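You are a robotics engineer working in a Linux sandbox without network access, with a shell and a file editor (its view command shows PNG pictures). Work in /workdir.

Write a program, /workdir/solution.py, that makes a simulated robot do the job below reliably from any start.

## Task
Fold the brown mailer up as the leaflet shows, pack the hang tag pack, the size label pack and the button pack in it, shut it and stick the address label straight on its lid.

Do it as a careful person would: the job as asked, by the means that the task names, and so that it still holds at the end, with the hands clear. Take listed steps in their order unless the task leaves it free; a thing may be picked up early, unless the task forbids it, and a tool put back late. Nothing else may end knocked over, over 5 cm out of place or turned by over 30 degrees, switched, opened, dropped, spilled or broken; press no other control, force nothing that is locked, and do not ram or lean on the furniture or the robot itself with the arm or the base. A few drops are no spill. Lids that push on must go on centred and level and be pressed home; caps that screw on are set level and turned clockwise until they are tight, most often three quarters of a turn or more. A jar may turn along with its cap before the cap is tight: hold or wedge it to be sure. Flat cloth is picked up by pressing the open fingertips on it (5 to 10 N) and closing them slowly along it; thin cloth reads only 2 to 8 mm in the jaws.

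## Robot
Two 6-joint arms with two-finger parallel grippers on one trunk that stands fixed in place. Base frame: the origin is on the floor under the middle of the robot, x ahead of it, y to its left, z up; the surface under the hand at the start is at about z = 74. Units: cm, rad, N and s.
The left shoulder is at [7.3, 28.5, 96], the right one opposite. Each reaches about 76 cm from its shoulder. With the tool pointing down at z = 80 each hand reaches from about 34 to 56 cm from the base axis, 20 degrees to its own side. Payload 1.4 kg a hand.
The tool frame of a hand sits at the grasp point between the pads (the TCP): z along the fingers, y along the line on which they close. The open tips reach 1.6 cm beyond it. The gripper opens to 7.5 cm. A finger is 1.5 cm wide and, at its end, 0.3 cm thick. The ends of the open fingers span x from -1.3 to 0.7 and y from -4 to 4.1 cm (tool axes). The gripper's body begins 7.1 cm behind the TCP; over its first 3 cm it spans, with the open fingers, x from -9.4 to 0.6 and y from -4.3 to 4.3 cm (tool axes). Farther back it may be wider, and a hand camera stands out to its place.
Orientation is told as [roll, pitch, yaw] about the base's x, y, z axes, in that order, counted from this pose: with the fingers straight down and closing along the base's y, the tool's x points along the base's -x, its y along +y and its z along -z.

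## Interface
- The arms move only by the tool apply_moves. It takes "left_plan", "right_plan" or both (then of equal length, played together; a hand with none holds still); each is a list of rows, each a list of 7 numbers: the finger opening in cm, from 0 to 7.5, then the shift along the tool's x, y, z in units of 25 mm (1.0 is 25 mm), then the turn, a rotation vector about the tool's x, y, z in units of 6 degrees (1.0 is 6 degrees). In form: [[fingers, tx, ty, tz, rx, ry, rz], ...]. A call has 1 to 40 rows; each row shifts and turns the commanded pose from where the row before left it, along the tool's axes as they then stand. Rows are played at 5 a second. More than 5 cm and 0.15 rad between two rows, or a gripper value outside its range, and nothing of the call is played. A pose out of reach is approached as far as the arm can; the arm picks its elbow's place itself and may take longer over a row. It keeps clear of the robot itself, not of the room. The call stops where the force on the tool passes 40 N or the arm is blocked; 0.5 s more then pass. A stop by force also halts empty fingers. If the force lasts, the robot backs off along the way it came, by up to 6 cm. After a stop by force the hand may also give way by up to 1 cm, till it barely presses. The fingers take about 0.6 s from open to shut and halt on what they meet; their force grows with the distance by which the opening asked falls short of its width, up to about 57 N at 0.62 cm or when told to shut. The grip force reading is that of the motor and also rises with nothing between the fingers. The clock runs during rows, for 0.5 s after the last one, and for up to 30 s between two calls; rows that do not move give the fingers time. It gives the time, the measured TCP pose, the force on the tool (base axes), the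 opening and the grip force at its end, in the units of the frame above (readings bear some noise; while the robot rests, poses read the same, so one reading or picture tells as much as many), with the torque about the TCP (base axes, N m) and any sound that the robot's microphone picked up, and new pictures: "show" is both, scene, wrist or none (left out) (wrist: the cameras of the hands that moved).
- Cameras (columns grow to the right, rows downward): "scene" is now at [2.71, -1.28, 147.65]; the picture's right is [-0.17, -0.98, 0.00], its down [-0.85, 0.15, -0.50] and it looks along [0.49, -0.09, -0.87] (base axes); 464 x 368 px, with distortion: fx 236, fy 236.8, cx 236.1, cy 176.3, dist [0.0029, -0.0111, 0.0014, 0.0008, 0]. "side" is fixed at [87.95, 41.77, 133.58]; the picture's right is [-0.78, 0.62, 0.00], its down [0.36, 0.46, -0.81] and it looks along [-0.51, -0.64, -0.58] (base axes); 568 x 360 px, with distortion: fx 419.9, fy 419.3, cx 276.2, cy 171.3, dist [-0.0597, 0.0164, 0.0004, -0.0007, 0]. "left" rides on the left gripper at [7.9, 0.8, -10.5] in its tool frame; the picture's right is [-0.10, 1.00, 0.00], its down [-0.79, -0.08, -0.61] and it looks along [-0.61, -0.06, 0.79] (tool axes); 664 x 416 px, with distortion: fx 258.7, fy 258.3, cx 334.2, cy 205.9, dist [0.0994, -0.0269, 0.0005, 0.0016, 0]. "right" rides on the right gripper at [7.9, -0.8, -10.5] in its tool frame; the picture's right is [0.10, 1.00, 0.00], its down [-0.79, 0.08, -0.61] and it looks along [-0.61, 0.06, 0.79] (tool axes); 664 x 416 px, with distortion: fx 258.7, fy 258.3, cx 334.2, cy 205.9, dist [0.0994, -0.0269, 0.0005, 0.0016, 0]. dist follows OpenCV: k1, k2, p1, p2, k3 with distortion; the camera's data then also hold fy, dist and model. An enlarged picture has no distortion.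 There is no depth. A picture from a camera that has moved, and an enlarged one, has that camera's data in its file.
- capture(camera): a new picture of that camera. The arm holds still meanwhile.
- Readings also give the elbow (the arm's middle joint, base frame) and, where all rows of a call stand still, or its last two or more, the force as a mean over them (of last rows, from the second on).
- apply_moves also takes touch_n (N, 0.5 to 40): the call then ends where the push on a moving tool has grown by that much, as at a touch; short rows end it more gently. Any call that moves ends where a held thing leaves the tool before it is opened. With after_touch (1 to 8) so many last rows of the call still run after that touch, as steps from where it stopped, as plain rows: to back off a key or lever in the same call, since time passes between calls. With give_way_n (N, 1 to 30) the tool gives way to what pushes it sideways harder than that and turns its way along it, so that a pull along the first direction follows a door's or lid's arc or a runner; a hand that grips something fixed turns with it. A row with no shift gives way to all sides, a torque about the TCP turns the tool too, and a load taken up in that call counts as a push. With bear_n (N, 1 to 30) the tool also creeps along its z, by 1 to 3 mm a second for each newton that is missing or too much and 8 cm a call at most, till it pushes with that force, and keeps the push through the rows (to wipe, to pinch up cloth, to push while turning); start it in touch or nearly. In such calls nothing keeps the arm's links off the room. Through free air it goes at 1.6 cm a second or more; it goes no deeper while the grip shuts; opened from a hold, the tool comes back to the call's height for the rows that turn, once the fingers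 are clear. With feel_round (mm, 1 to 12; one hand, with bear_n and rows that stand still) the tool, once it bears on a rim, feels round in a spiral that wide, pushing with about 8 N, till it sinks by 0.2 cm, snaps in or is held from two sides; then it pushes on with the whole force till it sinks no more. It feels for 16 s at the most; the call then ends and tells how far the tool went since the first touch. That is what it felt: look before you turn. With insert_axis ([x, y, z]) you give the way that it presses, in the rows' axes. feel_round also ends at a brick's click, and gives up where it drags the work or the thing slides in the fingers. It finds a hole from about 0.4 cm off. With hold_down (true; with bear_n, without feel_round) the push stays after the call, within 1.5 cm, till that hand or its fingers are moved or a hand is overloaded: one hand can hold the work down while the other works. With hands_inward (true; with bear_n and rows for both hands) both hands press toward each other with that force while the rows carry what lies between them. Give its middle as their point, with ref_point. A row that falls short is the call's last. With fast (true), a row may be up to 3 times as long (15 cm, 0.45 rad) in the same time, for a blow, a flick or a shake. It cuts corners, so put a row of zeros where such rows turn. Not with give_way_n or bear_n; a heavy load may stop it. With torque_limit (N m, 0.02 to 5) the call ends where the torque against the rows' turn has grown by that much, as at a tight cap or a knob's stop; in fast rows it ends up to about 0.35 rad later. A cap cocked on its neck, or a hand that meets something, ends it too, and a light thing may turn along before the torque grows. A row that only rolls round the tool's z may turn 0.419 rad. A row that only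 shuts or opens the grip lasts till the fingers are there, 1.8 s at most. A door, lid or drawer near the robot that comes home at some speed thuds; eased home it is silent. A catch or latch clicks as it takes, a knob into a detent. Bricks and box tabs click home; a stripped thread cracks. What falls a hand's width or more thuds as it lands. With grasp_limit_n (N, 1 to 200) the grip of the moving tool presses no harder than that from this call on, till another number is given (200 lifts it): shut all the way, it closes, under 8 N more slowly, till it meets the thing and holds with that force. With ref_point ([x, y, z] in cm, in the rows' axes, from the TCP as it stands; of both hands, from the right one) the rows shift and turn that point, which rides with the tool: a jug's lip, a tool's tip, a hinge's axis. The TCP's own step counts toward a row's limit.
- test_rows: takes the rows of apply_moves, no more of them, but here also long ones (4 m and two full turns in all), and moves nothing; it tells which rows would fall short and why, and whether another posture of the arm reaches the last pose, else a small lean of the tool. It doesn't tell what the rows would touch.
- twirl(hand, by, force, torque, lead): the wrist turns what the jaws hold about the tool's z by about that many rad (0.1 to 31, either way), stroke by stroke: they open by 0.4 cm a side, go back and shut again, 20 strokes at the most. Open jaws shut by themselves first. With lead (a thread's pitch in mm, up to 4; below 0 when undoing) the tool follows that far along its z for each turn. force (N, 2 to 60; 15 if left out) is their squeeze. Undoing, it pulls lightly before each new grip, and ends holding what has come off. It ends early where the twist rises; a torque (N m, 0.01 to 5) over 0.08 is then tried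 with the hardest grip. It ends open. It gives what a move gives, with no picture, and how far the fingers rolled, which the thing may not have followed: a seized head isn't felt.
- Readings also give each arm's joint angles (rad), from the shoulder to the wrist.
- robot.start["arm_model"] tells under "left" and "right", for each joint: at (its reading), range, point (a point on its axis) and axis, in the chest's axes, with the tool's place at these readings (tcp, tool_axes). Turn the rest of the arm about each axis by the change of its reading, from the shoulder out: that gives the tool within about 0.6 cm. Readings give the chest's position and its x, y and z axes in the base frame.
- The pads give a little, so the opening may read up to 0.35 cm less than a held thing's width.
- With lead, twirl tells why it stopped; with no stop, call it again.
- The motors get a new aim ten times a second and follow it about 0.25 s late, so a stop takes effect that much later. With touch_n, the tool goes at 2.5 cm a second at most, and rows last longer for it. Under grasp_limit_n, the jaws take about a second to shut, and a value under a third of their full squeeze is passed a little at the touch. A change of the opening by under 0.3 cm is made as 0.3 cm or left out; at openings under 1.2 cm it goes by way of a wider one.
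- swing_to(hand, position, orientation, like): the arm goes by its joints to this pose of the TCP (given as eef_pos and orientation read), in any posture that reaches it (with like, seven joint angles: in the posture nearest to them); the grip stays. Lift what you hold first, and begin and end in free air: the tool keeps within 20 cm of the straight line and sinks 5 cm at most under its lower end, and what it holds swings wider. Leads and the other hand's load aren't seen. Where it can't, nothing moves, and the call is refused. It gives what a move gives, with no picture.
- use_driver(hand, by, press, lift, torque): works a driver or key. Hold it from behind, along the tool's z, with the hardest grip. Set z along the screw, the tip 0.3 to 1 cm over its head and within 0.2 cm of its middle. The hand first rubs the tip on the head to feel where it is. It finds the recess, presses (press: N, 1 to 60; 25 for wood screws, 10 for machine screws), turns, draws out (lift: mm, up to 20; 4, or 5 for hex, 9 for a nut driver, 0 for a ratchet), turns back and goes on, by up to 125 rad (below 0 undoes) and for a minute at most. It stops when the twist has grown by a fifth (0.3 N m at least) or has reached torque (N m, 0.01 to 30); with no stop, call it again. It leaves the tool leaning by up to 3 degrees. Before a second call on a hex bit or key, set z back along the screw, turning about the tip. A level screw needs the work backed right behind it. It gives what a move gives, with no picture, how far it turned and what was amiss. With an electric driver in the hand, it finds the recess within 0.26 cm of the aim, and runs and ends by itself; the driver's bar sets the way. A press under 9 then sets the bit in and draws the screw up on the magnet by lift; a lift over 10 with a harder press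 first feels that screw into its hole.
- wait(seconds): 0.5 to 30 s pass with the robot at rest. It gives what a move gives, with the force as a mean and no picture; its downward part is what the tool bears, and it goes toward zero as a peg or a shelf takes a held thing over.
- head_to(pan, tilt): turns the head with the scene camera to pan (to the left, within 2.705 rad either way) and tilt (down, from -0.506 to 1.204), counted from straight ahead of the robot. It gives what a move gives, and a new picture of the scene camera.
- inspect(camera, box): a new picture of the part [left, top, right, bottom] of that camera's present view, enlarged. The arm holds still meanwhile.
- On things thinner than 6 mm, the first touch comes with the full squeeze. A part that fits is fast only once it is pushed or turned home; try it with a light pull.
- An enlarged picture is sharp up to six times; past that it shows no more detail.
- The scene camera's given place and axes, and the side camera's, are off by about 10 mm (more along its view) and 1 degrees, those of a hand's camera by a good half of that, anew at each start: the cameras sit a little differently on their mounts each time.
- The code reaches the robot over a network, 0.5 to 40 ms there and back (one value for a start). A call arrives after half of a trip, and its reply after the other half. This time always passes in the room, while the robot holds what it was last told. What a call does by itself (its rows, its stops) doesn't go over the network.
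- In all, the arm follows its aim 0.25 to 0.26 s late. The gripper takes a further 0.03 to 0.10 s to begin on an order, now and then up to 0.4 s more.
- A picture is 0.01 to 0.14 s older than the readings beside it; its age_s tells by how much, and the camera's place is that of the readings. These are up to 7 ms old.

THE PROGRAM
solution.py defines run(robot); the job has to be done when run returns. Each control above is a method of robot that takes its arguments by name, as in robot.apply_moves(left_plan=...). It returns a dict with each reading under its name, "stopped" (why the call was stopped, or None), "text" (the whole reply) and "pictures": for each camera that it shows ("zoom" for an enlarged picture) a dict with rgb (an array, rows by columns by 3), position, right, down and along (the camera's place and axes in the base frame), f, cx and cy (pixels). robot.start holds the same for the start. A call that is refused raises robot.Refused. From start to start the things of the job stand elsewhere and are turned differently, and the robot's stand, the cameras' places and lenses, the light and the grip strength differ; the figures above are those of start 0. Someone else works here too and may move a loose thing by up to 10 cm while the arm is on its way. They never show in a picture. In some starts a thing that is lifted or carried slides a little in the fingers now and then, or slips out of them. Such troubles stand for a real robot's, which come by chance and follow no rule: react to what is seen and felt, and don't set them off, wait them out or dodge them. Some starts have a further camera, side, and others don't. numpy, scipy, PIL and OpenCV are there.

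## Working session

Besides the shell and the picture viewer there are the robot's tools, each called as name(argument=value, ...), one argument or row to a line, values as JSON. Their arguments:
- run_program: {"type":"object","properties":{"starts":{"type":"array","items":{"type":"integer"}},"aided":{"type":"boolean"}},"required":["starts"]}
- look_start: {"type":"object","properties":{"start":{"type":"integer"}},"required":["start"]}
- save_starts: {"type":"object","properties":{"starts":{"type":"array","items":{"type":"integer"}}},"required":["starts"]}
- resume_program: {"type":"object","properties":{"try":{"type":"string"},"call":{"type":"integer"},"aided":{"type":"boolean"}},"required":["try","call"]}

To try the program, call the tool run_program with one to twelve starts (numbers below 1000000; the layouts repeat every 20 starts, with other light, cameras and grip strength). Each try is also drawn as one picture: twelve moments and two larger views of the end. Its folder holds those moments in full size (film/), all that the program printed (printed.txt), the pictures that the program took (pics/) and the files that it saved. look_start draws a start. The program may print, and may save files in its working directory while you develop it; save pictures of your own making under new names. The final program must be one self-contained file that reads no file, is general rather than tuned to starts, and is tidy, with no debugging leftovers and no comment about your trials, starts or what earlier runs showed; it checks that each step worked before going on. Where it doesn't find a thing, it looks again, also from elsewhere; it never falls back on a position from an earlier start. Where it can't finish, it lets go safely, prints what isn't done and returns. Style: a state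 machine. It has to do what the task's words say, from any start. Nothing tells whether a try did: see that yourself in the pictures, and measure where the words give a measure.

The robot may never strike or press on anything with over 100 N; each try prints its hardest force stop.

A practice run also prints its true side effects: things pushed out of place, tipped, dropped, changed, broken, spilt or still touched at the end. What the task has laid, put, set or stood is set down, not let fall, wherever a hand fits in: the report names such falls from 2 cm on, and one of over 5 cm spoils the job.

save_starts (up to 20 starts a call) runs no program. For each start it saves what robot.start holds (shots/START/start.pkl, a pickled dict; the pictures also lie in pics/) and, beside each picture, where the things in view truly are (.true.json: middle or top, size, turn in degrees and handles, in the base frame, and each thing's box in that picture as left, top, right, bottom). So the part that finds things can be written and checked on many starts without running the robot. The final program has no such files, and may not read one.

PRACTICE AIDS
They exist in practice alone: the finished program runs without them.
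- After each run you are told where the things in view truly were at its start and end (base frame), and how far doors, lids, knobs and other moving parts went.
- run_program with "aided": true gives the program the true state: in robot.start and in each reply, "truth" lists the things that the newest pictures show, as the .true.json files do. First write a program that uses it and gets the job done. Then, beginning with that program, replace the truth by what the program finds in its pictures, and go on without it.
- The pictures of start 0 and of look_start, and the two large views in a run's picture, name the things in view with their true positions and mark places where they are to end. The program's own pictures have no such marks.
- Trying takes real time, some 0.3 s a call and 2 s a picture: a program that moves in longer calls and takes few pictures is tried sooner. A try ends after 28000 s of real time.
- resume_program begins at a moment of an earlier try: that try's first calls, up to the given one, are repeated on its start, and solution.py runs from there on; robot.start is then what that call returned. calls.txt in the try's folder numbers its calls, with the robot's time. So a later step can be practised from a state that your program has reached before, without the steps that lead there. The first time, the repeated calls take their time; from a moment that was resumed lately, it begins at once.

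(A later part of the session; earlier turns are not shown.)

```bash
cd /workdir; cat p5_job.py
```

```text
# ---------------------------------------------------------------- moving things

# Places on the blank for the left and the right fingertip to slide it by.
DRAG_SPOTS = [((0, 13), (0, -13)), ((16, 0), (-9, 0)), ((-9, 0), (16, 0)), ((0, -13), (0, 13))]
LABEL_PLACE = vec(0, -2.1, LID_TOP)      # as the leaflet shows it from above
LABEL_HANGS = 35                         # how steeply the label hangs from the fingers


def blank_gap(pose, points):
    """The least distance from the flat blank at (x, y, yaw) to these points."""
    local = (points - vec(*pose[:2], 0)) @ yawed(pose[2])
    return sample(OUTLINE, (local[:, :2] + GRID_ORIGIN) * GRID).min() if len(points) else np.inf


def pack_stop(centre, camera, lean, g, up=0.0):
    """The right hand across a pack, leaning about the line on which its fingers close."""
    c, s = cos_sin(lean)
    R = yawed(camera - 180) @ ahead(lean) @ down(180)
    return Stop(centre + yawed(camera) @ vec(lean / 25, 0, 0.7 * c + 0.65 * abs(s) - 0.5 + up) - 0.9 * R[:, 2], R, g)


class Packer(Folder):
    """Slides the mailer about, and handles the packs and the label."""

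    # ---- the mailer

    def work_place(self):
        """Where the hands reach every fold, as near as feeder, leaflet and the table's edges allow."""
        fixed = np.vstack([self.feeder_points(), self.leaflet])
        places = [vec(x, y, 0) for x in np.arange(max(31, self.table_front + 7), 42, 0.5) for y in np.arange(max(-9, self.wall + 37), 0, 0.5)]
        return min(places, key=lambda p: np.hypot(p[0] - 36, p[1] + 4) + 10 * max(0, 1.5 - blank_gap(p, fixed)))

    def off_place(self):
        """By how many times its tolerance the mailer is off the work place."""
        off = vec(*self.centre[:2], wrap(self.yaw)) - self.work_place()
        return np.abs(off / (1.0, 1.0, 2.5)).max()

    def way_to_place(self):
        """The blank's poses on its way to the work place, clear of what stays where it is."""
        start, goal = vec(*self.centre[:2], wrap(self.yaw)), self.work_place()
        fixed = np.vstack([self.feeder_points(), self.leaflet, np.linspace((10, self.wall, 0), (80, self.wall, 0), 70)])

        def through(*poses):
            return np.vstack([start] + [np.linspace(a, b, int(np.abs((b - a) / (1.5, 1.5, 4)).max()) + 2)[1:] for a, b in zip((start,) + poses, poses)])

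        turning_places = [goal[:2] + (dx, dy) for dx in (0, 3, 6) for dy in (-4, 0, 4)]
        ways = [through(goal)] + [through(vec(*p, start[2]), vec(*p, 0), goal) for p in turning_places]
        return min(ways, key=lambda way: sum(0.1 + max(0, 1.4 - blank_gap(pose, fixed)) ** 2 for pose in way))

    def slide_blank(self, way):
        """Slides the blank along the first part of its way under two pressed fingertips."""
        hands, obstacles = self.hands, self.obstacles()
        way = way[np.abs(way[:, 2] - way[0, 2]) < 36]
        spots = max(DRAG_SPOTS, key=lambda pair: (yawed(way[[0, -1], 2].mean())[:2, :2] @ np.subtract(*pair))[1])
        plans = {}
        for h, spot in zip(SIDE, spots):
            options = []
            for lean in (0, 15, -12, 30):
                for shift in (0, 3.5, -3.5):
                    point = vec(*spot, CARD) + shift * (vec(1, 0, 0) if spot[0] == 0 else vec(0, 1, 0))
                    R = ahead(lean) @ down(180)
                    stops = [Stop(vec(x, y, TABLE) + yawed(yaw) @ point - R @ CORNER, R, 0, FREE, CORNER) for x, y, yaw in way]
                    options.append((min(1.5, self.room_at(h, stops[::3] + stops[-1:], obstacles)), stops))
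            plans[h] = max(options, key=lambda option: option[0])[1]
        for h, (first, *_) in plans.items():
            self.travel(h, first._replace(p=first.p + 4 * UP))
        hands.move(**{h: [stops[0]._replace(p=stops[0].p + UP), stops[0], stops[0]._replace(push=-9 * UP)] for h, stops in plans.items()})
        offsets = {h: hands.pose(h)[0] - stops[0].p for h, stops in plans.items()}

        def sliding(h):
            stops = plans[h]
            headings = [unit(b.p - a.p + 1e-9) for a, b in zip(stops, stops[1:])]
            return [stop._replace(p=stop.p + offsets[h], push=6 * (0.8 * heading - UP)) for stop, heading in zip(stops, headings[:1] + headings)]

        hands.move(step=1, **{h: sliding(h) for h in SIDE})
        ends = {h: sliding(h)[-1] for h in SIDE}
        hands.move(**{h: [end._replace(p=end.p + (end.p - hands.pose(h)[0]) * (1, 1, 0))] * 2 for h, end in ends.items()})
        hands.move(**{h: [Stop(hands.pose(h)[0] + up * UP, ends[h].R) for up in (0, 5)] for h in SIDE})
        self.centre, self.yaw = vec(*way[-1, :2], TABLE), way[-1, 2]

    def carry_box(self):
        """Takes the box by its finished side walls and slides it to the work place."""
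        hands = self.hands
        for h in SIDE:
            self.pinch_wall(h, 0)
        holds = {h: (self.local(hands.goal(h)[0]), yawed(-self.yaw) @ hands.goal(h)[1]) for h in SIDE}
        *place, self.yaw = self.work_place()
        self.centre = vec(*place, TABLE)
        hands.move(step=1, turn=3, **{h: [self.at(p, R, 0, FREE)] * 2 for h, (p, R) in holds.items()})
        for h in SIDE:
            self.let_go(h)

    # ---- the packs

    def grasp(self, name, centre, yaw, leans=(0, 10, -12, 20, 30, -25, 40, 50), skews=(0, 18, -18)):
        """The camera side and the least lean with which the right hand can take a pack there."""
        obstacles = self.obstacles(but=name)
        for lean, skew, camera in product(leans, skews, (yaw, yaw + 180)):
            g = PACKS[name].size[1] + (3 if skew else 2)
            if self.room_at("right", [pack_stop(centre, camera + skew, lean, g, up) for up in (0, 6)], obstacles, True) > 0.3:
                return camera + skew, lean

    @staticmethod
    def in_way(name, place, way, spare=0.0):
        """Whether a pack would be touched by the sliding blank, or be too near it at the end for the fingers."""
        points = block(*place, PACKS[name].size, 1.5)
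        return blank_gap(way[-1], points) < 2.4 + spare or any(blank_gap(pose, points) < 1 + spare for pose in way)

    def free_spot(self, name, lean, way):
        """A place beside the blank's way where a pack can be put down with this lean and taken again upright."""
        size, others, (_, _, z) = PACKS[name].size, cKDTree(self.pack_points(but=name)), self.packs[name][0]
        spots = [(vec(x, y, z), yaw) for x in np.arange(max(25, self.table_front + 5.5), 57, 1.0)
                 for y in np.arange(max(-40, self.wall + 6), -18, 1.0) for yaw in (180, 225, 135, 270)]
        corners = vec((28, -34), (54, -34), (54, -22))
        for place in sorted(spots, key=lambda spot: np.linalg.norm(spot[0][:2] - corners, axis=1).min() + 3 * (spot[1] != 180)):
            room = block(*place, size + (0, 3, 0), 1.5)
            if room[:, 1].min() < self.wall + 1 or others.query(room)[0].min() < 1 or self.in_way(name, place, way, 0.8):
                continue
            if (put := self.grasp(name, *place, [lean], [0])) and self.grasp(name, *place, (0, 10)):
                return place[0], put[0]

    def take_pack(self, name, camera, lean):
        """Looks again from above the pack, and lifts it if it is still there."""
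        hands, (centre, yaw) = self.hands, self.packs[name]
        g = PACKS[name].size[1] + (3 if abs(wrap(camera - yaw, 180)) > 5 else 2)
        self.travel("right", pack_stop(centre, camera, lean, g, 6))
        seen = fit_pack(self.hand_view("right"), name, centre, yaw)
        if seen is None or np.linalg.norm(seen[0] - centre) > 2:
            raise Trouble(f"the {name} is not where it was")
        centre, camera = seen[0], camera + wrap(seen[1] - yaw, 180)
        self.move("right", [pack_stop(centre, camera, lean, g, up) for up in (2.5, 0)])
        hands.rest("right", 0, rows=3, options=dict(grasp_limit_n=15))
        self.move("right", pack_stop(centre, camera, lean, 0, 4))
        del self.packs[name]
        self.check_held(name)

    def check_held(self, name):
        if abs(self.hands.width("right") - PACKS[name].size[1]) > 0.7:
            raise Trouble(f"the {name} is not in the fingers")

    def put_pack(self, name, stop_at):
        """Sets the held pack down; stop_at gives the hand's stop at a height over its place."""
        hands = self.hands
        self.move("right", [stop_at(1.5), stop_at(0), stop_at(0)._replace(push=-3 * UP)])
        self.check_held(name)
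        hands.rest("right", PACKS[name].size[1] + 0.8, options=dict(grasp_limit_n=200))
        self.move("right", [stop_at(0.3)._replace(g=None), stop_at(3)._replace(g=None)])

    def shift_pack(self, name, way):
        """Brings a pack towards where it is out of the way and easy to reach; false if there is no such place."""
        found = self.grasp(name, *self.packs[name])
        spot = found and self.free_spot(name, found[1], way)
        if not spot:
            return not self.grasp(name, *self.packs[name], (0, 10, -12, 20)) and self.draw_pack_in(name)
        if np.linalg.norm(spot[0] - self.packs[name][0]) < 1.2 and abs(wrap(spot[1] - found[0], 180)) < 10:
            return False
        self.take_pack(name, *found)
        self.travel("right", pack_stop(*spot, found[1], 0, 4), load=3.5)
        self.put_pack(name, lambda up: pack_stop(*spot, found[1], 0, up))
        self.packs[name] = spot
        return True

    def draw_pack_in(self, name):
        """Hooks the fingertips behind a pack that cannot be grasped and draws it into the open; false if there is no room."""
        (centre, yaw), obstacles, options = self.packs[name], self.obstacles(but=name), []
        off = centre - vec(42, -26, 0)
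        for turn, lean, camera in product((0, 30, -30, 70, -70), (45, 25, 60, 0), (180, 270, 90, 0)):
            axes = yawed(np.degrees(np.arctan2(off[1], off[0])) + turn)
            behind = ((block(centre, yaw, PACKS[name].size) - centre) @ axes[:, 0]).max() + 1.5 + lean / 50
            R, g = axes @ ahead(lean) @ down(camera), 0 if camera % 180 else 3
            stops = [Stop(vec(*centre[:2], TABLE + up) + (behind - back) * axes[:, 0] - R @ TIP, R, g)
                     for back, up in ((1, 6), (0, 2.5), (0, 1), (5, 1), (9.5, 1), (8.5, 1.3), (9.5, 6))]
            swept = np.vstack([block(centre - back * axes[:, 0], yaw, PACKS[name].size, 1.5) for back in (3, 7)])
            room = min(self.room_at("right", stops[::2], obstacles), obstacles.query(swept)[0].min(), swept[:, 1].min() - self.wall)
            options.append((min(room, 1) - abs(turn) / 100 - 0.2 * (g == 0), stops))
        room, stops = max(options, key=lambda option: option[0])
        if room > -1:
            self.travel("right", stops[0])
            self.move("right", stops[1:], step=1.2)
        return room > -1

    def pack(self, name, camera, lean, level):
        """Lays a pack in the middle of the box, on top of those that are there."""
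        def over(up, u=0.6, v=0.0, forward=9):
            stop = pack_stop(vec(u, v, CARD + (level + 0.5) * 1.7 + 0.2 + up), 270, lean, 0)
            return self.at(stop.p + 0.9 * stop.R[:, 2], ahead(forward) @ stop.R, 0, vec(0, 0, 0.9))

        high = 8.5 - 1.7 * level
        self.take_pack(name, camera, lean)
        self.travel("right", over(high, -1, -19, 15), load=3.5)
        self.check_held(name)
        self.move("right", over(high, -0.3, 0, 15))
        self.put_pack(name, over)
        self.move("right", [over(*x)._replace(g=None) for x in ((high, -0.5, 0, 15), (high + 1, -3, -6, 15))])

    # ---- the label

    def take_label(self):
        """Pinches the label's free end and peels it off the feeder."""
        def pinching(along, up, g, lean):
            centre, heading = self.label
            R = yawed(heading) @ ahead(lean) @ down(90)
            return Stop(centre + yawed(heading) @ vec(along - 2.8, 0, up) - R @ TIP, R, g)

        lean = next((a for a in (60, 55, 50) if all(self.hands.reaches("left", *pinching(-4, up, 0, a)[:2]) for up in (0, 6))), 45)
        self.travel("left", pinching(-3, 7, 2.6, lean - 15))
        seen = fit_label(self.hand_view("left"), *self.label)
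        if seen is None or np.linalg.norm(seen[0] - self.label[0]) > 2:
            raise Trouble("the label is not where it was")
        self.label = seen
        self.move("left", [pinching(*x, 2.6, lean) for x in ((-4, 3), (-4, 0.6), (-2.5, 0.2), (0, 0.2), (0, 0.2))])
        self.move("left", [pinching(0, 0.4, 1.3, lean)] + [pinching(0, 0.7, 0, lean)] * 3)
        self.move("left", [pinching(*x, 0, lean) for x in ((0, 1.5), (0.3, 3), (0.3, 4.5), (-1, 7))], step=1)

    def stick_label(self):
        """Lays the held label on the lid, far end first; the right hand holds it down while the left one lets go."""
        hands, R = self.hands, ahead(60) @ down(90)
        hanging = ahead(-LABEL_HANGS)

        def laying(u, up, g=0.0):
            return self.at(LABEL_PLACE + (u, 0, up) + shift, turn @ R, g)

        shift, turn = np.zeros(3), np.eye(3)
        self.travel("left", laying(-1.6, 6.5), load=6)
        axes = yawed(self.yaw) @ hanging
        expected = self.world(self.where("left")) + 2.8 * axes[:, 0]
        seen = fit_hanging_label(self.close_up(self.overview(), block(expected, 0, (12, 12, 6))), expected, axes)
        if seen is None:
            raise Trouble("the label is not in the fingers")
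        along, across, twist = seen
        turn = hanging @ yawed(-twist) @ hanging.T
        shift = 2.8 * hanging[:, 0] - turn @ hanging @ vec(2.8 + along, across, 0)
        self.move("left", [laying(*x) for x in ((-1.6, 4.4), (-1.6, 4.4), (-1.65, 3.6), (-2.15, 2.6), (-2.5, 1.6), (-2.65, 0.8))], step=1)
        holding = [self.at(LABEL_PLACE + (1.5, v, up), tool("right", 5, 35, 90), 0, CORNER, -n * UP) for v, up, n in ((-3, 5, 0), (0, 1, 0), (0, 0, 0), (0, 0, 6))]
        self.travel("right", holding[0])
        self.move("right", holding[1:])
        self.move("left", [laying(-2.5, 1.1, 1.3)] * 3)
        self.move("left", [laying(*x, 1.3) for x in ((-3.5, 1.2), (-5, 1.4), (-7, 2), (-8, 6))], step=1)
        self.lift_off("right", 4)
        self.travel("left", LOOKOUT["left"])

    def rub_label(self):
        """Presses the label down all along its length."""
        def touching(u, up, n=0):
            return self.at(LABEL_PLACE + (u, 0, up), ahead(10) @ down(180), 3.6, CORNER, -n * UP)

        self.travel("right", touching(3, 4))
        self.move("right", [touching(u, *x) for u in (3.2, 1.6, 0, -1.6, -3.2) for x in ((1,), (0,), (0, 8), (0, 8), (0,), (1,))])
        self.lift_off("right", 5)


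# ---------------------------------------------------------------- the job

class State(Enum):
    SURVEY = "finding the things"
    CALIBRATE = "calibrating the hands"
    PLACE = "putting the blank in its place"
    BACK_EARS = "folding the back ears"
    FRONT_WALL = "raising the front wall"
    INNER_WALLS = "creasing the inner walls"
    FRONT_EARS = "folding the front ears"
    OUTER_WALLS = "creasing the outer walls"
    SIDE_WALLS = "locking the side walls"
    PACKS = "packing the packs"
    WINGS = "folding the lid's wings"
    LID = "shutting the lid"
    LABEL = "sticking the label on"
    DONE = "done"


class GiveUp(Exception):
    """A step has been tried too often."""


class Job(Packer):
    """The state machine. A state's method checks what was last seen, acts once if need be, and returns the next state."""
    BOTH = ("right", "left")

    def __init__(self, robot):
        super().__init__(robot)
        self.state, self.tries, self.calibrated, self.packed = State.SURVEY, Counter(), set(), []

    def run(self):
        try:
            while self.state is not State.DONE:
                try:
                    self.state = getattr(self, "do_" + self.state.name.lower())()
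                except (Trouble, self.robot.Refused) as trouble:
                    print(f"While {self.state.value}: {trouble}")
                    self.insist("recovering", 12)
                    self.recover()
        except GiveUp as reason:
            states = list(State)
            print(f"Gave up {reason}. Not done:", "; ".join(state.value for state in states[states.index(self.state):-1]))
        self.free_hands()

    def may_try(self, what, times):
        self.tries[what] += 1
        return self.tries[what] <= times

    def insist(self, what, times):
        if not self.may_try(what, times):
            raise GiveUp(what)

    def free_hands(self):
        for h in SIDE:
            try:
                if self.hands.pose(h)[0][2] < TABLE + 16 or self.hands.opening[h] < 7.5:
                    self.let_go(h, 6)
                self.travel(h, LOOKOUT[h])
            except (Trouble, self.robot.Refused) as trouble:
                print(f"While freeing the {h} hand: {trouble}")

    def recover(self):
        self.free_hands()
        if len(self.calibrated) == 2:
            self.look(*PANELS)
            self.find_packs([name for name in PACKS if name not in self.packed])

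    def locked(self, h):
        return self.folds[h + " outer"] > 80 and self.folds[h + " top"] + self.folds[h + " inner"] > 160

    def moved_to_place(self, slack):
        """Takes one step towards having the blank at the work place with no pack in the way, if that is needed."""
        way = self.way_to_place()
        if blocking := [name for name, place in self.packs.items() if self.in_way(name, place, way)]:
            self.insist("moving packs out of the way", 12)
            if not any(self.shift_pack(name, way) for name in sorted(self.packs, key=lambda name: name not in blocking)):
                raise Trouble(f"there is no free place for the {blocking[0]}")
            self.find_packs(PACKS)
        elif self.off_place() > slack and self.may_try(f"sliding the blank while {self.state.value}", 10):
            self.slide_blank(way)
            self.look()
        else:
            return False
        return True

    # ---- the states

    def do_survey(self):
        self.insist("looking for the things", 3)
        self.centre = vec(35, 0, TABLE)
        self.park()
        if self.find_blank(with_head=True) < 0.6:
            raise Trouble("the flat mailer is not clearly seen")
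        self.find_bounds()
        return State.CALIBRATE

    def do_calibrate(self):
        for h in self.BOTH:
            if h not in self.calibrated:
                self.insist("calibrating the hands", 6)
                centre, yaw, share = self.centre, self.yaw, self.calibrate_hand(h)
                self.find_blank()
                if share > 0.7 and np.linalg.norm(self.centre - centre) < 0.3 and abs(wrap(self.yaw - yaw)) < 1:
                    self.calibrated.add(h)
                return State.CALIBRATE
        self.find_label()
        self.find_packs(PACKS)
        return State.PLACE

    def do_place(self):
        return State.PLACE if self.moved_to_place(1) else State.BACK_EARS

    def do_back_ears(self):
        if self.moved_to_place(2.5):
            return State.BACK_EARS
        for side in self.BOTH:
            name = side + " back ear"
            if self.folds[name] < 82 and self.may_try(name, 8):
                self.fold_back_ear(side)
                self.look(name)
                return State.BACK_EARS
        return State.FRONT_WALL

    def do_front_wall(self):
        if self.moved_to_place(2.5):
            return State.FRONT_WALL
        if self.folds["front"] < 58:
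            self.insist("raising the front wall", 9)
            self.raise_front()
        elif self.folds["front"] < 80 and self.may_try("setting the front wall", 3):
            self.set_front()
        else:
            return State.INNER_WALLS
        self.look("front")
        return State.FRONT_WALL

    def do_inner_walls(self):
        if self.moved_to_place(2.5):
            return State.INNER_WALLS
        for h in self.BOTH:
            if self.folds[h + " top"] + self.folds[h + " inner"] < 35:
                self.insist(f"creasing the {h} inner wall", 9)
                self.crease_inner_wall(h)
                self.look(h + " inner")
                return State.INNER_WALLS
        return State.FRONT_EARS

    def do_front_ears(self):
        for h in self.BOTH:
            name = h + " front ear"
            if self.folds[name] < 78:
                self.insist("folding the " + name, 4)
                self.fold_front_ear(h)
                self.look(name)
                return State.FRONT_EARS
        return State.FRONT_EARS if self.moved_to_place(2) else State.OUTER_WALLS

    def do_outer_walls(self):
        for h in self.BOTH:
            if self.folds[h + " outer"] < 30:
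                self.insist(f"creasing the {h} outer wall", 4)
                self.crease_outer_wall(h)
                self.look(h + " outer", h + " inner")
                return State.OUTER_WALLS
        return State.SIDE_WALLS

    def do_side_walls(self):
        for h in self.BOTH:
            if not self.locked(h):
                self.insist(f"locking the {h} wall", 4)
                if self.locked(OTHER[h]):
                    self.pinch_wall(OTHER[h])
                else:
                    self.hold_back_up()
                self.roll_wall(h)
                self.let_go(OTHER[h])
                self.look(h + " outer", h + " top", h + " inner", "back")
                return State.SIDE_WALLS
        return State.PACKS

    def do_packs(self):
        if self.off_place() > 2.5 and self.may_try("moving the box", 3):
            self.carry_box()
            self.look()
            return State.PACKS
        waiting = [name for name in PACKS if name not in self.packed]
        if not waiting:
            return State.WINGS
        name = waiting[0]
        self.insist("packing the " + name, 6)
        self.find_packs(waiting)
        if name in self.packs:
            if found := self.grasp(name, *self.packs[name], (0, 10, -12, 20)):
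                self.pack(name, *found, len(self.packed))
                self.packed.append(name)
                self.look()
            else:
                self.shift_pack(name, self.way_to_place()[-1:])
        return State.PACKS

    def do_wings(self):
        least = min(self.folds[h + " wing"] for h in SIDE)
        if least < 45:
            self.insist("creasing the wings", 3)
            self.crease_wings()
        elif least < 84 and self.may_try("flattening the wings", 3):
            self.flatten_wings()
        else:
            return State.LID
        self.look("left wing", "right wing", "lid")
        return State.WINGS

    def do_lid(self):
        if self.folds["lid"] > 86:
            return State.LABEL
        if self.off_place() > 3.5 and self.may_try("moving the box", 5):
            self.carry_box()
        elif self.folds["tuck"] < 22:
            self.insist("creasing the tuck flap", 3)
            self.crease_tuck()
        else:
            self.insist("shutting the lid", 4)
            self.shut_lid()
        self.look("lid", "tuck")
        return State.LID

    def do_label(self):
        self.insist("sticking the label on", 3)
        self.find_label()
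        self.take_label()
        self.stick_label()
        self.rub_label()
        self.look()
        return State.DONE


def run(robot):
    Job(robot).run()
```

```bash
cd /workdir; cat dev.py aid.py x.py b.sh lg.py off.py
```

```text
# ---------------------------------------------------------------- DEV ONLY
import pickle, base64, zlib, time, traceback
np.set_printoptions(precision=2, suppress=True, linewidth=200)
LOG = open('log.txt', 'w', buffering=1)
def log(*a): LOG.write(' '.join(map(str, a)) + '\n')
def short(n): return ''.join(w[0] for w in n.split()) if ' ' in n else n
def keyof(n): return n.replace('brown mailer ', '').replace(' wall top', ' top').replace(' wall', '').replace(' flap', '').replace('lid wing', 'wing')
def packed_view(v): return dict(png=cv2.imencode('.png', v.rgb)[1], p=v.p, R=v.R, focal=v.focal, middle=v.middle, lens=v.lens, white=v.white)
class Counting:
    def __init__(s, r): s._r = r; s.n = 0; s.start = r.start; s.Refused = r.Refused; s.truth = {}; s.t = 0
    def __getattr__(s, k):
        f = getattr(s._r, k)
        def g(**kw):
            s.n += 1; r = f(**kw); s.t = r.get('time_s', s.t)
            if r.get('stopped'): log('   STOP', s.n, r['stopped'][:260])
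            if r.get('pictures'): s.truth.update({t['name']: t for t in r.get('truth', [])})
            for l in r.get('text', '').split('\n'):
                if any(w in l.lower() for w in ('sound', 'heard', 'click', 'thud', 'microph')): log('   SOUND', s.n, l[:90])
            return r
        return g
class Dev(Job):
    def __init__(s, robot):
        ck = globals().get('CKPT'); robot = Counting(robot); s.gauge = None; s.saved = 0
        if not ck: Job.__init__(s, robot); return
        d = pickle.loads(zlib.decompress(base64.b64decode(ck))); s.__dict__.update(d['job']); s.robot = robot; robot.n = d['n']; s.state = State[s.state]
        s.hands = object.__new__(Hands); s.hands.__dict__.update(d['hands']); s.hands.robot = robot; s.hands.arm = {}
        for h in SIDE: a = s.hands.arm[h] = object.__new__(Arm); a.__dict__.update(d['arm'][h])
    def ck(s):
        H = {k: v for k, v in s.hands.__dict__.items() if k not in ('robot', 'arm')}; H['last'] = {k: v for k, v in H['last'].items() if k not in ('pictures', 'truth')}
        J = {k: v for k, v in s.__dict__.items() if k not in ('robot', 'hands')}; J['state'] = s.state.name
        d = dict(job=J, hands=H, arm={h: a.__dict__ for h, a in s.hands.arm.items()}, n=s.robot.n)
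        open('ck.txt', 'a').write(f"{s.robot.n} {s.state.name} " + base64.b64encode(zlib.compress(pickle.dumps(d))).decode() + '\n')
    def save(s, tag, views, **more):
        s.saved += 1
        pickle.dump(dict(tag=tag, n=s.robot.n, views=[packed_view(v) for v in views], truth=dict(s.robot.truth), gauge=s.gauge, **more), open(f'd{s.robot.n:04d}_{tag}.pkl', 'wb'))
    def st(s, tag, *hs, part=TIP):
        for h in hs or SIDE:
            p, R = s.hands.pose(h); c, Rc = s.hands.goal(h); B = yawed(s.yaw)
            log('  ', s.robot.n, tag, h[0], 'tip', s.where(h, part), 'e', (p + R @ part - c - Rc @ part) @ B, 'er %.0f' % np.degrees(np.linalg.norm(rotvec(R @ Rc.T))), 'f', (s.hands.force(h) @ B).round(1), 'read', (vec(*s.hands.last[h + '_contact_force']) @ B).round(0), 'g', s.hands.width(h))
    def zoom(s, cam='side', p=(0, 0, 5), rad=14):
        if cam not in s.robot.start['pictures'] and cam == 'side' and not globals().get('CKPT'): cam = 'scene'
        v = View(s.robot.capture(camera=cam)['pictures'][cam], vec(0, 0)); P = s.world(p); x, y = v.pixels(P); r = v.focal[0] * rad / np.linalg.norm(P - v.p); rx = r * v.size[0] / v.size[1]
        s.robot.inspect(camera=cam, box=[int(max(0, x - rx)), int(max(0, y - r)), int(min(v.size[0], x + rx)), int(min(v.size[1], y + r))])
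    def set_gauge(s):
        t = s.robot.truth['brown mailer']; s.gauge = vec(*t['centre'][:2], 74), s.centre.copy(), wrap(s.yaw - t['yaw'] - 90)
    def gauged(s, p, yaw):
        t0, c0, dy = s.gauge
        return c0 + yawed(dy) @ (vec(*p) - t0), wrap(yaw + 90 + dy)
BOUNDS={(36.6,-10.0):(24,75,-56),(36.6,4.3):(18,75,-46),(25.5,-2.3):(15,63,-44),(34.1,-11.2):(17,68,-48),(38.0,-3.7):(25.5,77,-44),(33.2,3.2):(19,70,-43),(42.5,4.9):(25,77,-44),(44.1,2.3):(26.5,81,-43),(39.3,2.0):(24,77,-44),(39.2,0.7):(21,74,-42),(38.8,2.1):(29.5,77,-44),(51.0,-2.3):(25,78,-43),(43.3,2.2):(20,74,-45),(26.7,4.0):(15,66,-44),(41.5,-3.3):(29.5,85,-44),(31.3,-1.1):(17,68,-45),(38.9,0.1):(24.5,70,-45),(25.3,1.1):(15,68,-44),(33.7,3.9):(21,71,-45),(34.7,-0.9):(21,71,-45)}
def fmt(folds, keys=None): return ' '.join(f"{short(k)}={v:.0f}" for k, v in folds.items() if (abs(v) > 1.5 if keys is None else k in keys))
def logged(cls, names):
    for n in names:
        def w(s, *a, _f=getattr(cls, n), _n=n, **k):
            log(f'- {s.robot.n} {_n}', *[x for x in a if isinstance(x, (str, int, float))]); return _f(s, *a, **k)
        setattr(cls, n, w)
def stepped(cls):
    for st in list(State)[:-1]:
        def w(s, _f=getattr(cls, 'do_' + st.name.lower())):
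            s.ck(); return _f(s)
        setattr(cls, 'do_' + st.name.lower(), w)
class Logged(Dev): pass
logged(Logged, 'fold_back_ear raise_front crease_inner_wall set_front fold_front_ear crease_outer_wall hold_back_up roll_wall crease_wings flatten_wings crease_tuck shut_lid slide_blank carry_box take_pack shift_pack draw_pack_in pack take_label stick_label rub_label recover pinch_wall'.split())
stepped(Logged)
def true_state(s):
    T = s.robot.truth; t = T.get('brown mailer')
    folds = {keyof(k): v['now'] for k, v in T.items() if 'now' in v and keyof(k) in PANELS}
    if t: c, y = s.gauged(t['centre'], t['yaw']); return vec(*c[:2], TABLE), y, folds, t['tilt']
    return None, None, folds, None
class Aided(Logged):
    def find_bounds(s):
        s.save('over', [s.overview()], centre=s.centre, yaw=s.yaw); s.set_gauge(); s.robot.inspect(camera='scene', box=[150, 20, 330, 140])
        f, l, w = BOUNDS[min(BOUNDS, key=lambda k: np.linalg.norm(s.gauge[0][:2] - k))]; d = s.gauge[1] - s.gauge[0]
        s.table_front, s.wall, s.leaflet = f, w, np.linspace((l, -25, 0), (l, 25, 0), 40); log('gauge', s.gauge, 'bounds', f, l, w)
    def calibrate_hand(s, h):
        r = Job.calibrate_hand(s, h); log('cal', h, '%.2f' % r, np.degrees(s.hands.arm[h].errors[:6]).round(1)); return r
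    def true_pack(s, n):
        t = s.robot.truth.get(n); return t and s.gauged(t['centre'], t['yaw'] - 90)
    def true_label(s):
        t = s.robot.truth.get('address label'); return t and s.gauged(t['centre'], t['yaw'])
    def find_packs(s, names):
        s.park(); s.robot.truth.clear(); o = s.overview(); first = not getattr(s, 'had_packs', 0); s.had_packs = 1
        if any(n not in s.robot.truth for n in names):
            s.travel('right', Stop(vec(27, -28, TABLE + 24), down(180), 7.5)); s.save('hsearch', [s.hand_view('right')])
        for n in names:
            s.packs.pop(n, None); p = s.true_pack(n); log('   pack', n, p)
            if p:
                s.packs[n] = p
                if first: s.save('pack', [s.close_up(o, block(*p, (14, 14, 2)))], name=n)
    def find_label(s):
        s.park(); o = s.overview(); s.label = s.true_label(); log('   label', s.label)
        s.save('label', [s.close_up(o, block(*s.label, (14, 14, 2))), o])
    def look(s, *changed):
        s.robot.truth.clear(); before = s.centre, s.yaw, dict(s.folds)
        for h in SIDE: s.travel(h, LOOKOUT[h])
        frames = panel_frames(s.folds)
        points = [s.world(frames[name][0] @ vec(u, v, 0) + frames[name][1]) for name, (*_, outline) in PANELS.items() for u, v in outline]
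        views = [s.close_up(s.overview(), points, 10)] + [s.hand_view(h) for h in SIDE]
        c, y, folds, tilt = true_state(s)
        if c is None or any(k not in folds for k in changed if k in PANELS and k != 'base'):
            try: s.robot.capture(camera='side'); c, y, folds, tilt = true_state(s)
            except s.robot.Refused: pass
        s.save('look', views, centre=before[0], yaw=before[1], folds=before[2], changed=changed, packs=dict(s.packs), packed=list(s.packed), label=s.label, state=s.state.name)
        if c is not None: s.centre, s.yaw = c, y
        s.folds.update(folds)
        log(f'  LOOK {s.robot.n} t={s.robot.t:.0f}', c if c is None else c[:2].round(1), '%.0f' % s.yaw, f'TILT {tilt}' if tilt else '', '| pred', fmt(before[2], changed[:4]), '|', fmt(folds), '| hidden', ' '.join(short(k) for k in PANELS if k not in folds and k != 'base'))
def aided_run(robot, cls=None):
    s = (cls or Aided)(robot); G = globals()
    def fit_pack(view, n, c, y): s.save('hpack', [view], name=n, guess=(c, y)); return s.true_pack(n)
    def fit_label(view, c, y): s.save('hlabel', [view], guess=(c, y)); return s.true_label()
    def fit_hanging_label(view, expected, axes): s.save('hang', [view], expected=expected, axes=axes); log('   hang', expected, s.true_label()); return 0, 0, 0
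    G.update(fit_pack=fit_pack, fit_label=fit_label, fit_hanging_label=fit_hanging_label, print=lambda *a: log('PRINT', *a))
    try: s.run()
    except Exception: log(traceback.format_exc())
    t = s.robot.truth.get('address label'); m = s.robot.truth.get('brown mailer')
    if t and m: log('label in box frame', (vec(*t['centre']) - vec(*m['centre'][:2], 74)) @ yawed(m['yaw'] + 90), wrap(t['yaw'] - m['yaw']), t['tilt'])
    log('END', s.state.name, s.robot.n, s.robot.t)
def tr(s, tag, keys, h=None, cams=('side', 'scene'), hs=()):
    """log the truth of some creases, taking as few pictures as needed"""
    s.robot.truth.clear()
    for c in ([h] if h else []) + list(cams):
        try: s.robot.capture(camera=c)
        except s.robot.Refused: continue
        c_, y, folds, tilt = true_state(s)
        if all(k in folds for k in keys): break
    log('  TR', s.robot.n, tag, ' '.join(f"{short(k)}={folds[k]:.1f}" if k in folds else short(k) + '=?' for k in keys), '' if c_ is None else f'box {c_[:2].round(1)} {y:.0f} {tilt}',
        *[f"| {x[0]} g={s.hands.width(x):.2f} gf={s.hands.last[x + '_grasp_force']:.0f} tip={s.where(x).round(2)} f={(s.hands.force(x) @ yawed(s.yaw)).round(0)} read={(vec(*s.hands.last[x + '_contact_force']) @ yawed(s.yaw)).round(0)}" for x in hs or ([h] if h else [])])
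    return folds
Dev.tr = tr
class X(Aided):
    def stroke(self, h, crease, out, length, R, angle, most_lean, squeeze, goal=168):
        hands, crease, out = self.hands, vec(*crease, CARD), vec(*out, 0)
        side, axis, press = -np.sign(R[:, 1] @ out), np.cross(out, UP), -self.PRESS * UP
        inward = self.INW * out
        def stand(lean, g, push=FREE, up=0.0, asked=None):
            return self.at(foot + up * UP, rot(axis * np.radians(lean)) @ R, asked or g, vec(0.6, side * g / 2, 1.6), push)
        def footing(g):
            return vec(*self.where(h, vec(0.6, side * g / 2, 1.6))[:2], CARD)
        def T(tag, pic=True):
            g = hands.width(h); A, B = (self.where(h, vec(0.6, k * side * g / 2, 1.6)) for k in (1, -1)); f = {}
            if pic:
                self.robot.truth.clear(); self.robot.capture(camera=h); f = true_state(self)[2]
            d = B - A; F = hands.force(h) @ yawed(self.yaw)
            log(f"    {tag:6s} g={g:.2f} gf={hands.last[h + '_grasp_force']:.0f} A={(A - crease) @ out:.2f},{A[2]:.2f} B={(B - crease) @ out:.2f},{B[2]:.2f} lean={np.degrees(np.arctan2(d[2], d @ out)):.1f} f={F @ out:.0f},{F[2]:.0f}", ' '.join(f"{f[k]:.0f}" if k in f else '?' for k in self.K) if pic else '')
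            self.folds.update({k: f[k] for k in self.K if k in f})
        reach, height = length * vec(*cos_sin(angle))
        foot = crease - min(6.9 - reach, length + 0.3) * out
        while most_lean > 10 and not hands.reaches(h, *stand(most_lean, 3)[:2], 0.08):
            most_lean -= 2
        self.travel(h, stand(-4.5, 7.5, up=height + 3))
        self.move(h, [stand(-4.5, 7.5, up=0.9), stand(-4.5, 7.5), stand(-4.5, 7.5, press)])
        T('press', False)
        foot = footing(7.5)
        behind = (crease - foot) @ out
        self.move(h, [stand(a, 7.2, press - k * inward, asked=behind + 1) for a, k in zip(np.linspace(-4.5, -1, 9), (0.3, 0.6, 1, 1, 1, 1, 1, 1, 1))], options=dict(grasp_limit_n=squeeze))
        T('caught')
        if hands.width(h) < behind + 0.7 * length: lean = 0
        else:
            base = hands.width(h) - reach
            for leans in (np.linspace(1, most_lean / 2, 5), np.linspace(most_lean / 2, most_lean, 5)):
                spans = [base * c + np.sqrt(max(1, length ** 2 - (base * s + height) ** 2)) for c, s in map(cos_sin, leans)]
                self.move(h, [stand(a, g, press - inward, asked=g - 1.5) for a, g in zip(leans, spans)], turn=8.2)
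                T('lean')
            lean = most_lean
        foot, g = footing(hands.width(h)), hands.width(h)
        self.move(h, [stand(lean * (1 - k / 5), g + (7.5 - g) * min(k, 4) / 4, press) for k in range(1, 6)], options=dict(grasp_limit_n=200))
        foot = footing(7.5)
        self.move(h, [stand(0, 7.5, press), stand(0, 7.5), stand(0, 7.5, up=1), stand(0, 7.5, up=length + 2.5)])
        T('rest'); self.save('glance', [self.hand_view(h)], centre=self.centre, yaw=self.yaw, folds=dict(self.folds), changed=self.K, hand=h)
        c, y, f, _ = true_state(self)
        if c is not None: log('    box', c[:2].round(1), round(y)); self.centre, self.yaw = c, y
        return sum(self.folds[k] for k in self.K)
    def do_back_ears(s):
        s.PRESS, s.INW = 13, 4
        for h in s.BOTH:
            for i in range(3):
                s.K = [h + ' top', h + ' inner']
                if s.folds[h + ' inner'] < 31: s.crease_inner_wall(h)
            s.travel(h, LOOKOUT[h])
        s.look()
        for h in s.BOTH:
            for i in range(2):
                s.K = [h + ' back ear']
                if s.folds[h + ' back ear'] < 31: s.fold_back_ear(h)
        s.look()
        raise GiveUp('x')
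def run(robot): aided_run(robot, X)
#!/bin/bash
# b.sh exp.py [RUN call]
cd /workdir; cat p1_core.py p2_see.py p3_bench.py p4_fold.py p5_job.py dev.py aid.py $1 > solution.py
if [ -n "$2" ]; then d=$(ls -d runs/$2* | tail -1); read n st c < <(grep "^$3 " $d/ck.txt | tail -1); echo "CKPT='$c'" >> solution.py; echo "try $(basename $d) call $n $st"; fi
python3 -m py_compile solution.py
import sys,glob,re
# lg.py run [from to]  -> compact log
for d in sorted(glob.glob(f'/workdir/runs/{sys.argv[1]}*')):
    print('=====',d.split('/')[-1]); lo,hi=(int(sys.argv[2]),int(sys.argv[3])) if len(sys.argv)>3 else (0,1e9); last={}; n=0; cur=''
    for l in open(d+'/log.txt'):
        l=re.sub(r'np\.float64|array','',l.rstrip()); l=re.sub(r' +',' ',l)
        m=re.match(r'(?:-| LOOK| STOP| SOUND) (\d+)',l); n=int(m[1]) if m else n
        if l.startswith(' LOOK'):
            a,b,c,h=l.split('|'); f=dict(x.split('=') for x in c.split()); ch=' '.join(f'{k}={v}' for k,v in f.items() if abs(int(v)-int(last.get(k,0)))>1 or k+'=' in b); last.update(f)
            hid=[k.split('=')[0] for k in b.split()[1:] if k.split('=')[0] in h.split()]
            l=re.sub(r' LOOK \d+ t=\d+','',a)+('('+b[6:].strip()+') ' if b[6:].strip() else '')+ch+(' hid '+' '.join(hid) if hid else '')
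            if lo<=n<=hi: print(cur,'=>',l)
            cur=''; continue
        if not lo<=n<=hi or l.startswith((' pack','gauge',' label (')): continue
        if l.startswith('- '): cur+=l[1:]; continue
        if cur: print(cur); cur=''
        print(l[:230])
import pickle,glob,sys,time,json
for f in ('p1_core','p2_see','p3_bench','p4_fold','p5_job'): exec(compile(open(f'/workdir/{f}.py').read(),f+'.py','exec'))
np.set_printoptions(precision=2,suppress=True,linewidth=200)
def start(n): return pickle.load(open(f'/workdir/shots/{n}/start.pkl','rb'))
def unview(d):
    v=View(dict(rgb=cv2.imdecode(d['png'],1),position=d['p'],right=d['R'][:,0],down=d['R'][:,1],along=d['R'][:,2],f=d['focal'][0],fy=d['focal'][1],cx=d['middle'][0],cy=d['middle'][1],dist=d['lens']),d['white']); return v
def load(f):
    d=pickle.load(open(f,'rb')); d['views']=[unview(v) for v in d['views']]; d['file']=f; return d
def gauged(g,p,yaw):
    t0,c0,dy=g; return c0+yawed(dy)@(vec(*p)-t0),wrap(yaw+90+dy)
def montage(ims,cols,W,out='/workdir/v/m.png',aspect=.66):
    L=[]
    for i in ims:
        H=int(W*aspect); k=min(W/i.shape[1],H/i.shape[0]); i=cv2.resize(i,None,fx=k,fy=k,interpolation=cv2.INTER_AREA if k<1 else cv2.INTER_CUBIC)
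        o=np.zeros((H,W,3),np.uint8); o[:i.shape[0],:i.shape[1]]=i[:H,:W]; L.append(o)
    L+=[L[0]*0]*(-len(L)%cols); cv2.imwrite(out,np.vstack([np.hstack(L[r:r+cols]) for r in range(0,len(L),cols)])[...,::-1])
import zlib,base64
def ckpt(run,call=None):
    L=[l.split() for l in open(sorted(glob.glob(f'/workdir/runs/{run}*'))[-1]+'/ck.txt')]
    l=[x for x in L if call is None or int(x[0])<=call][-1]; return pickle.loads(zlib.decompress(base64.b64decode(l[2])))
```

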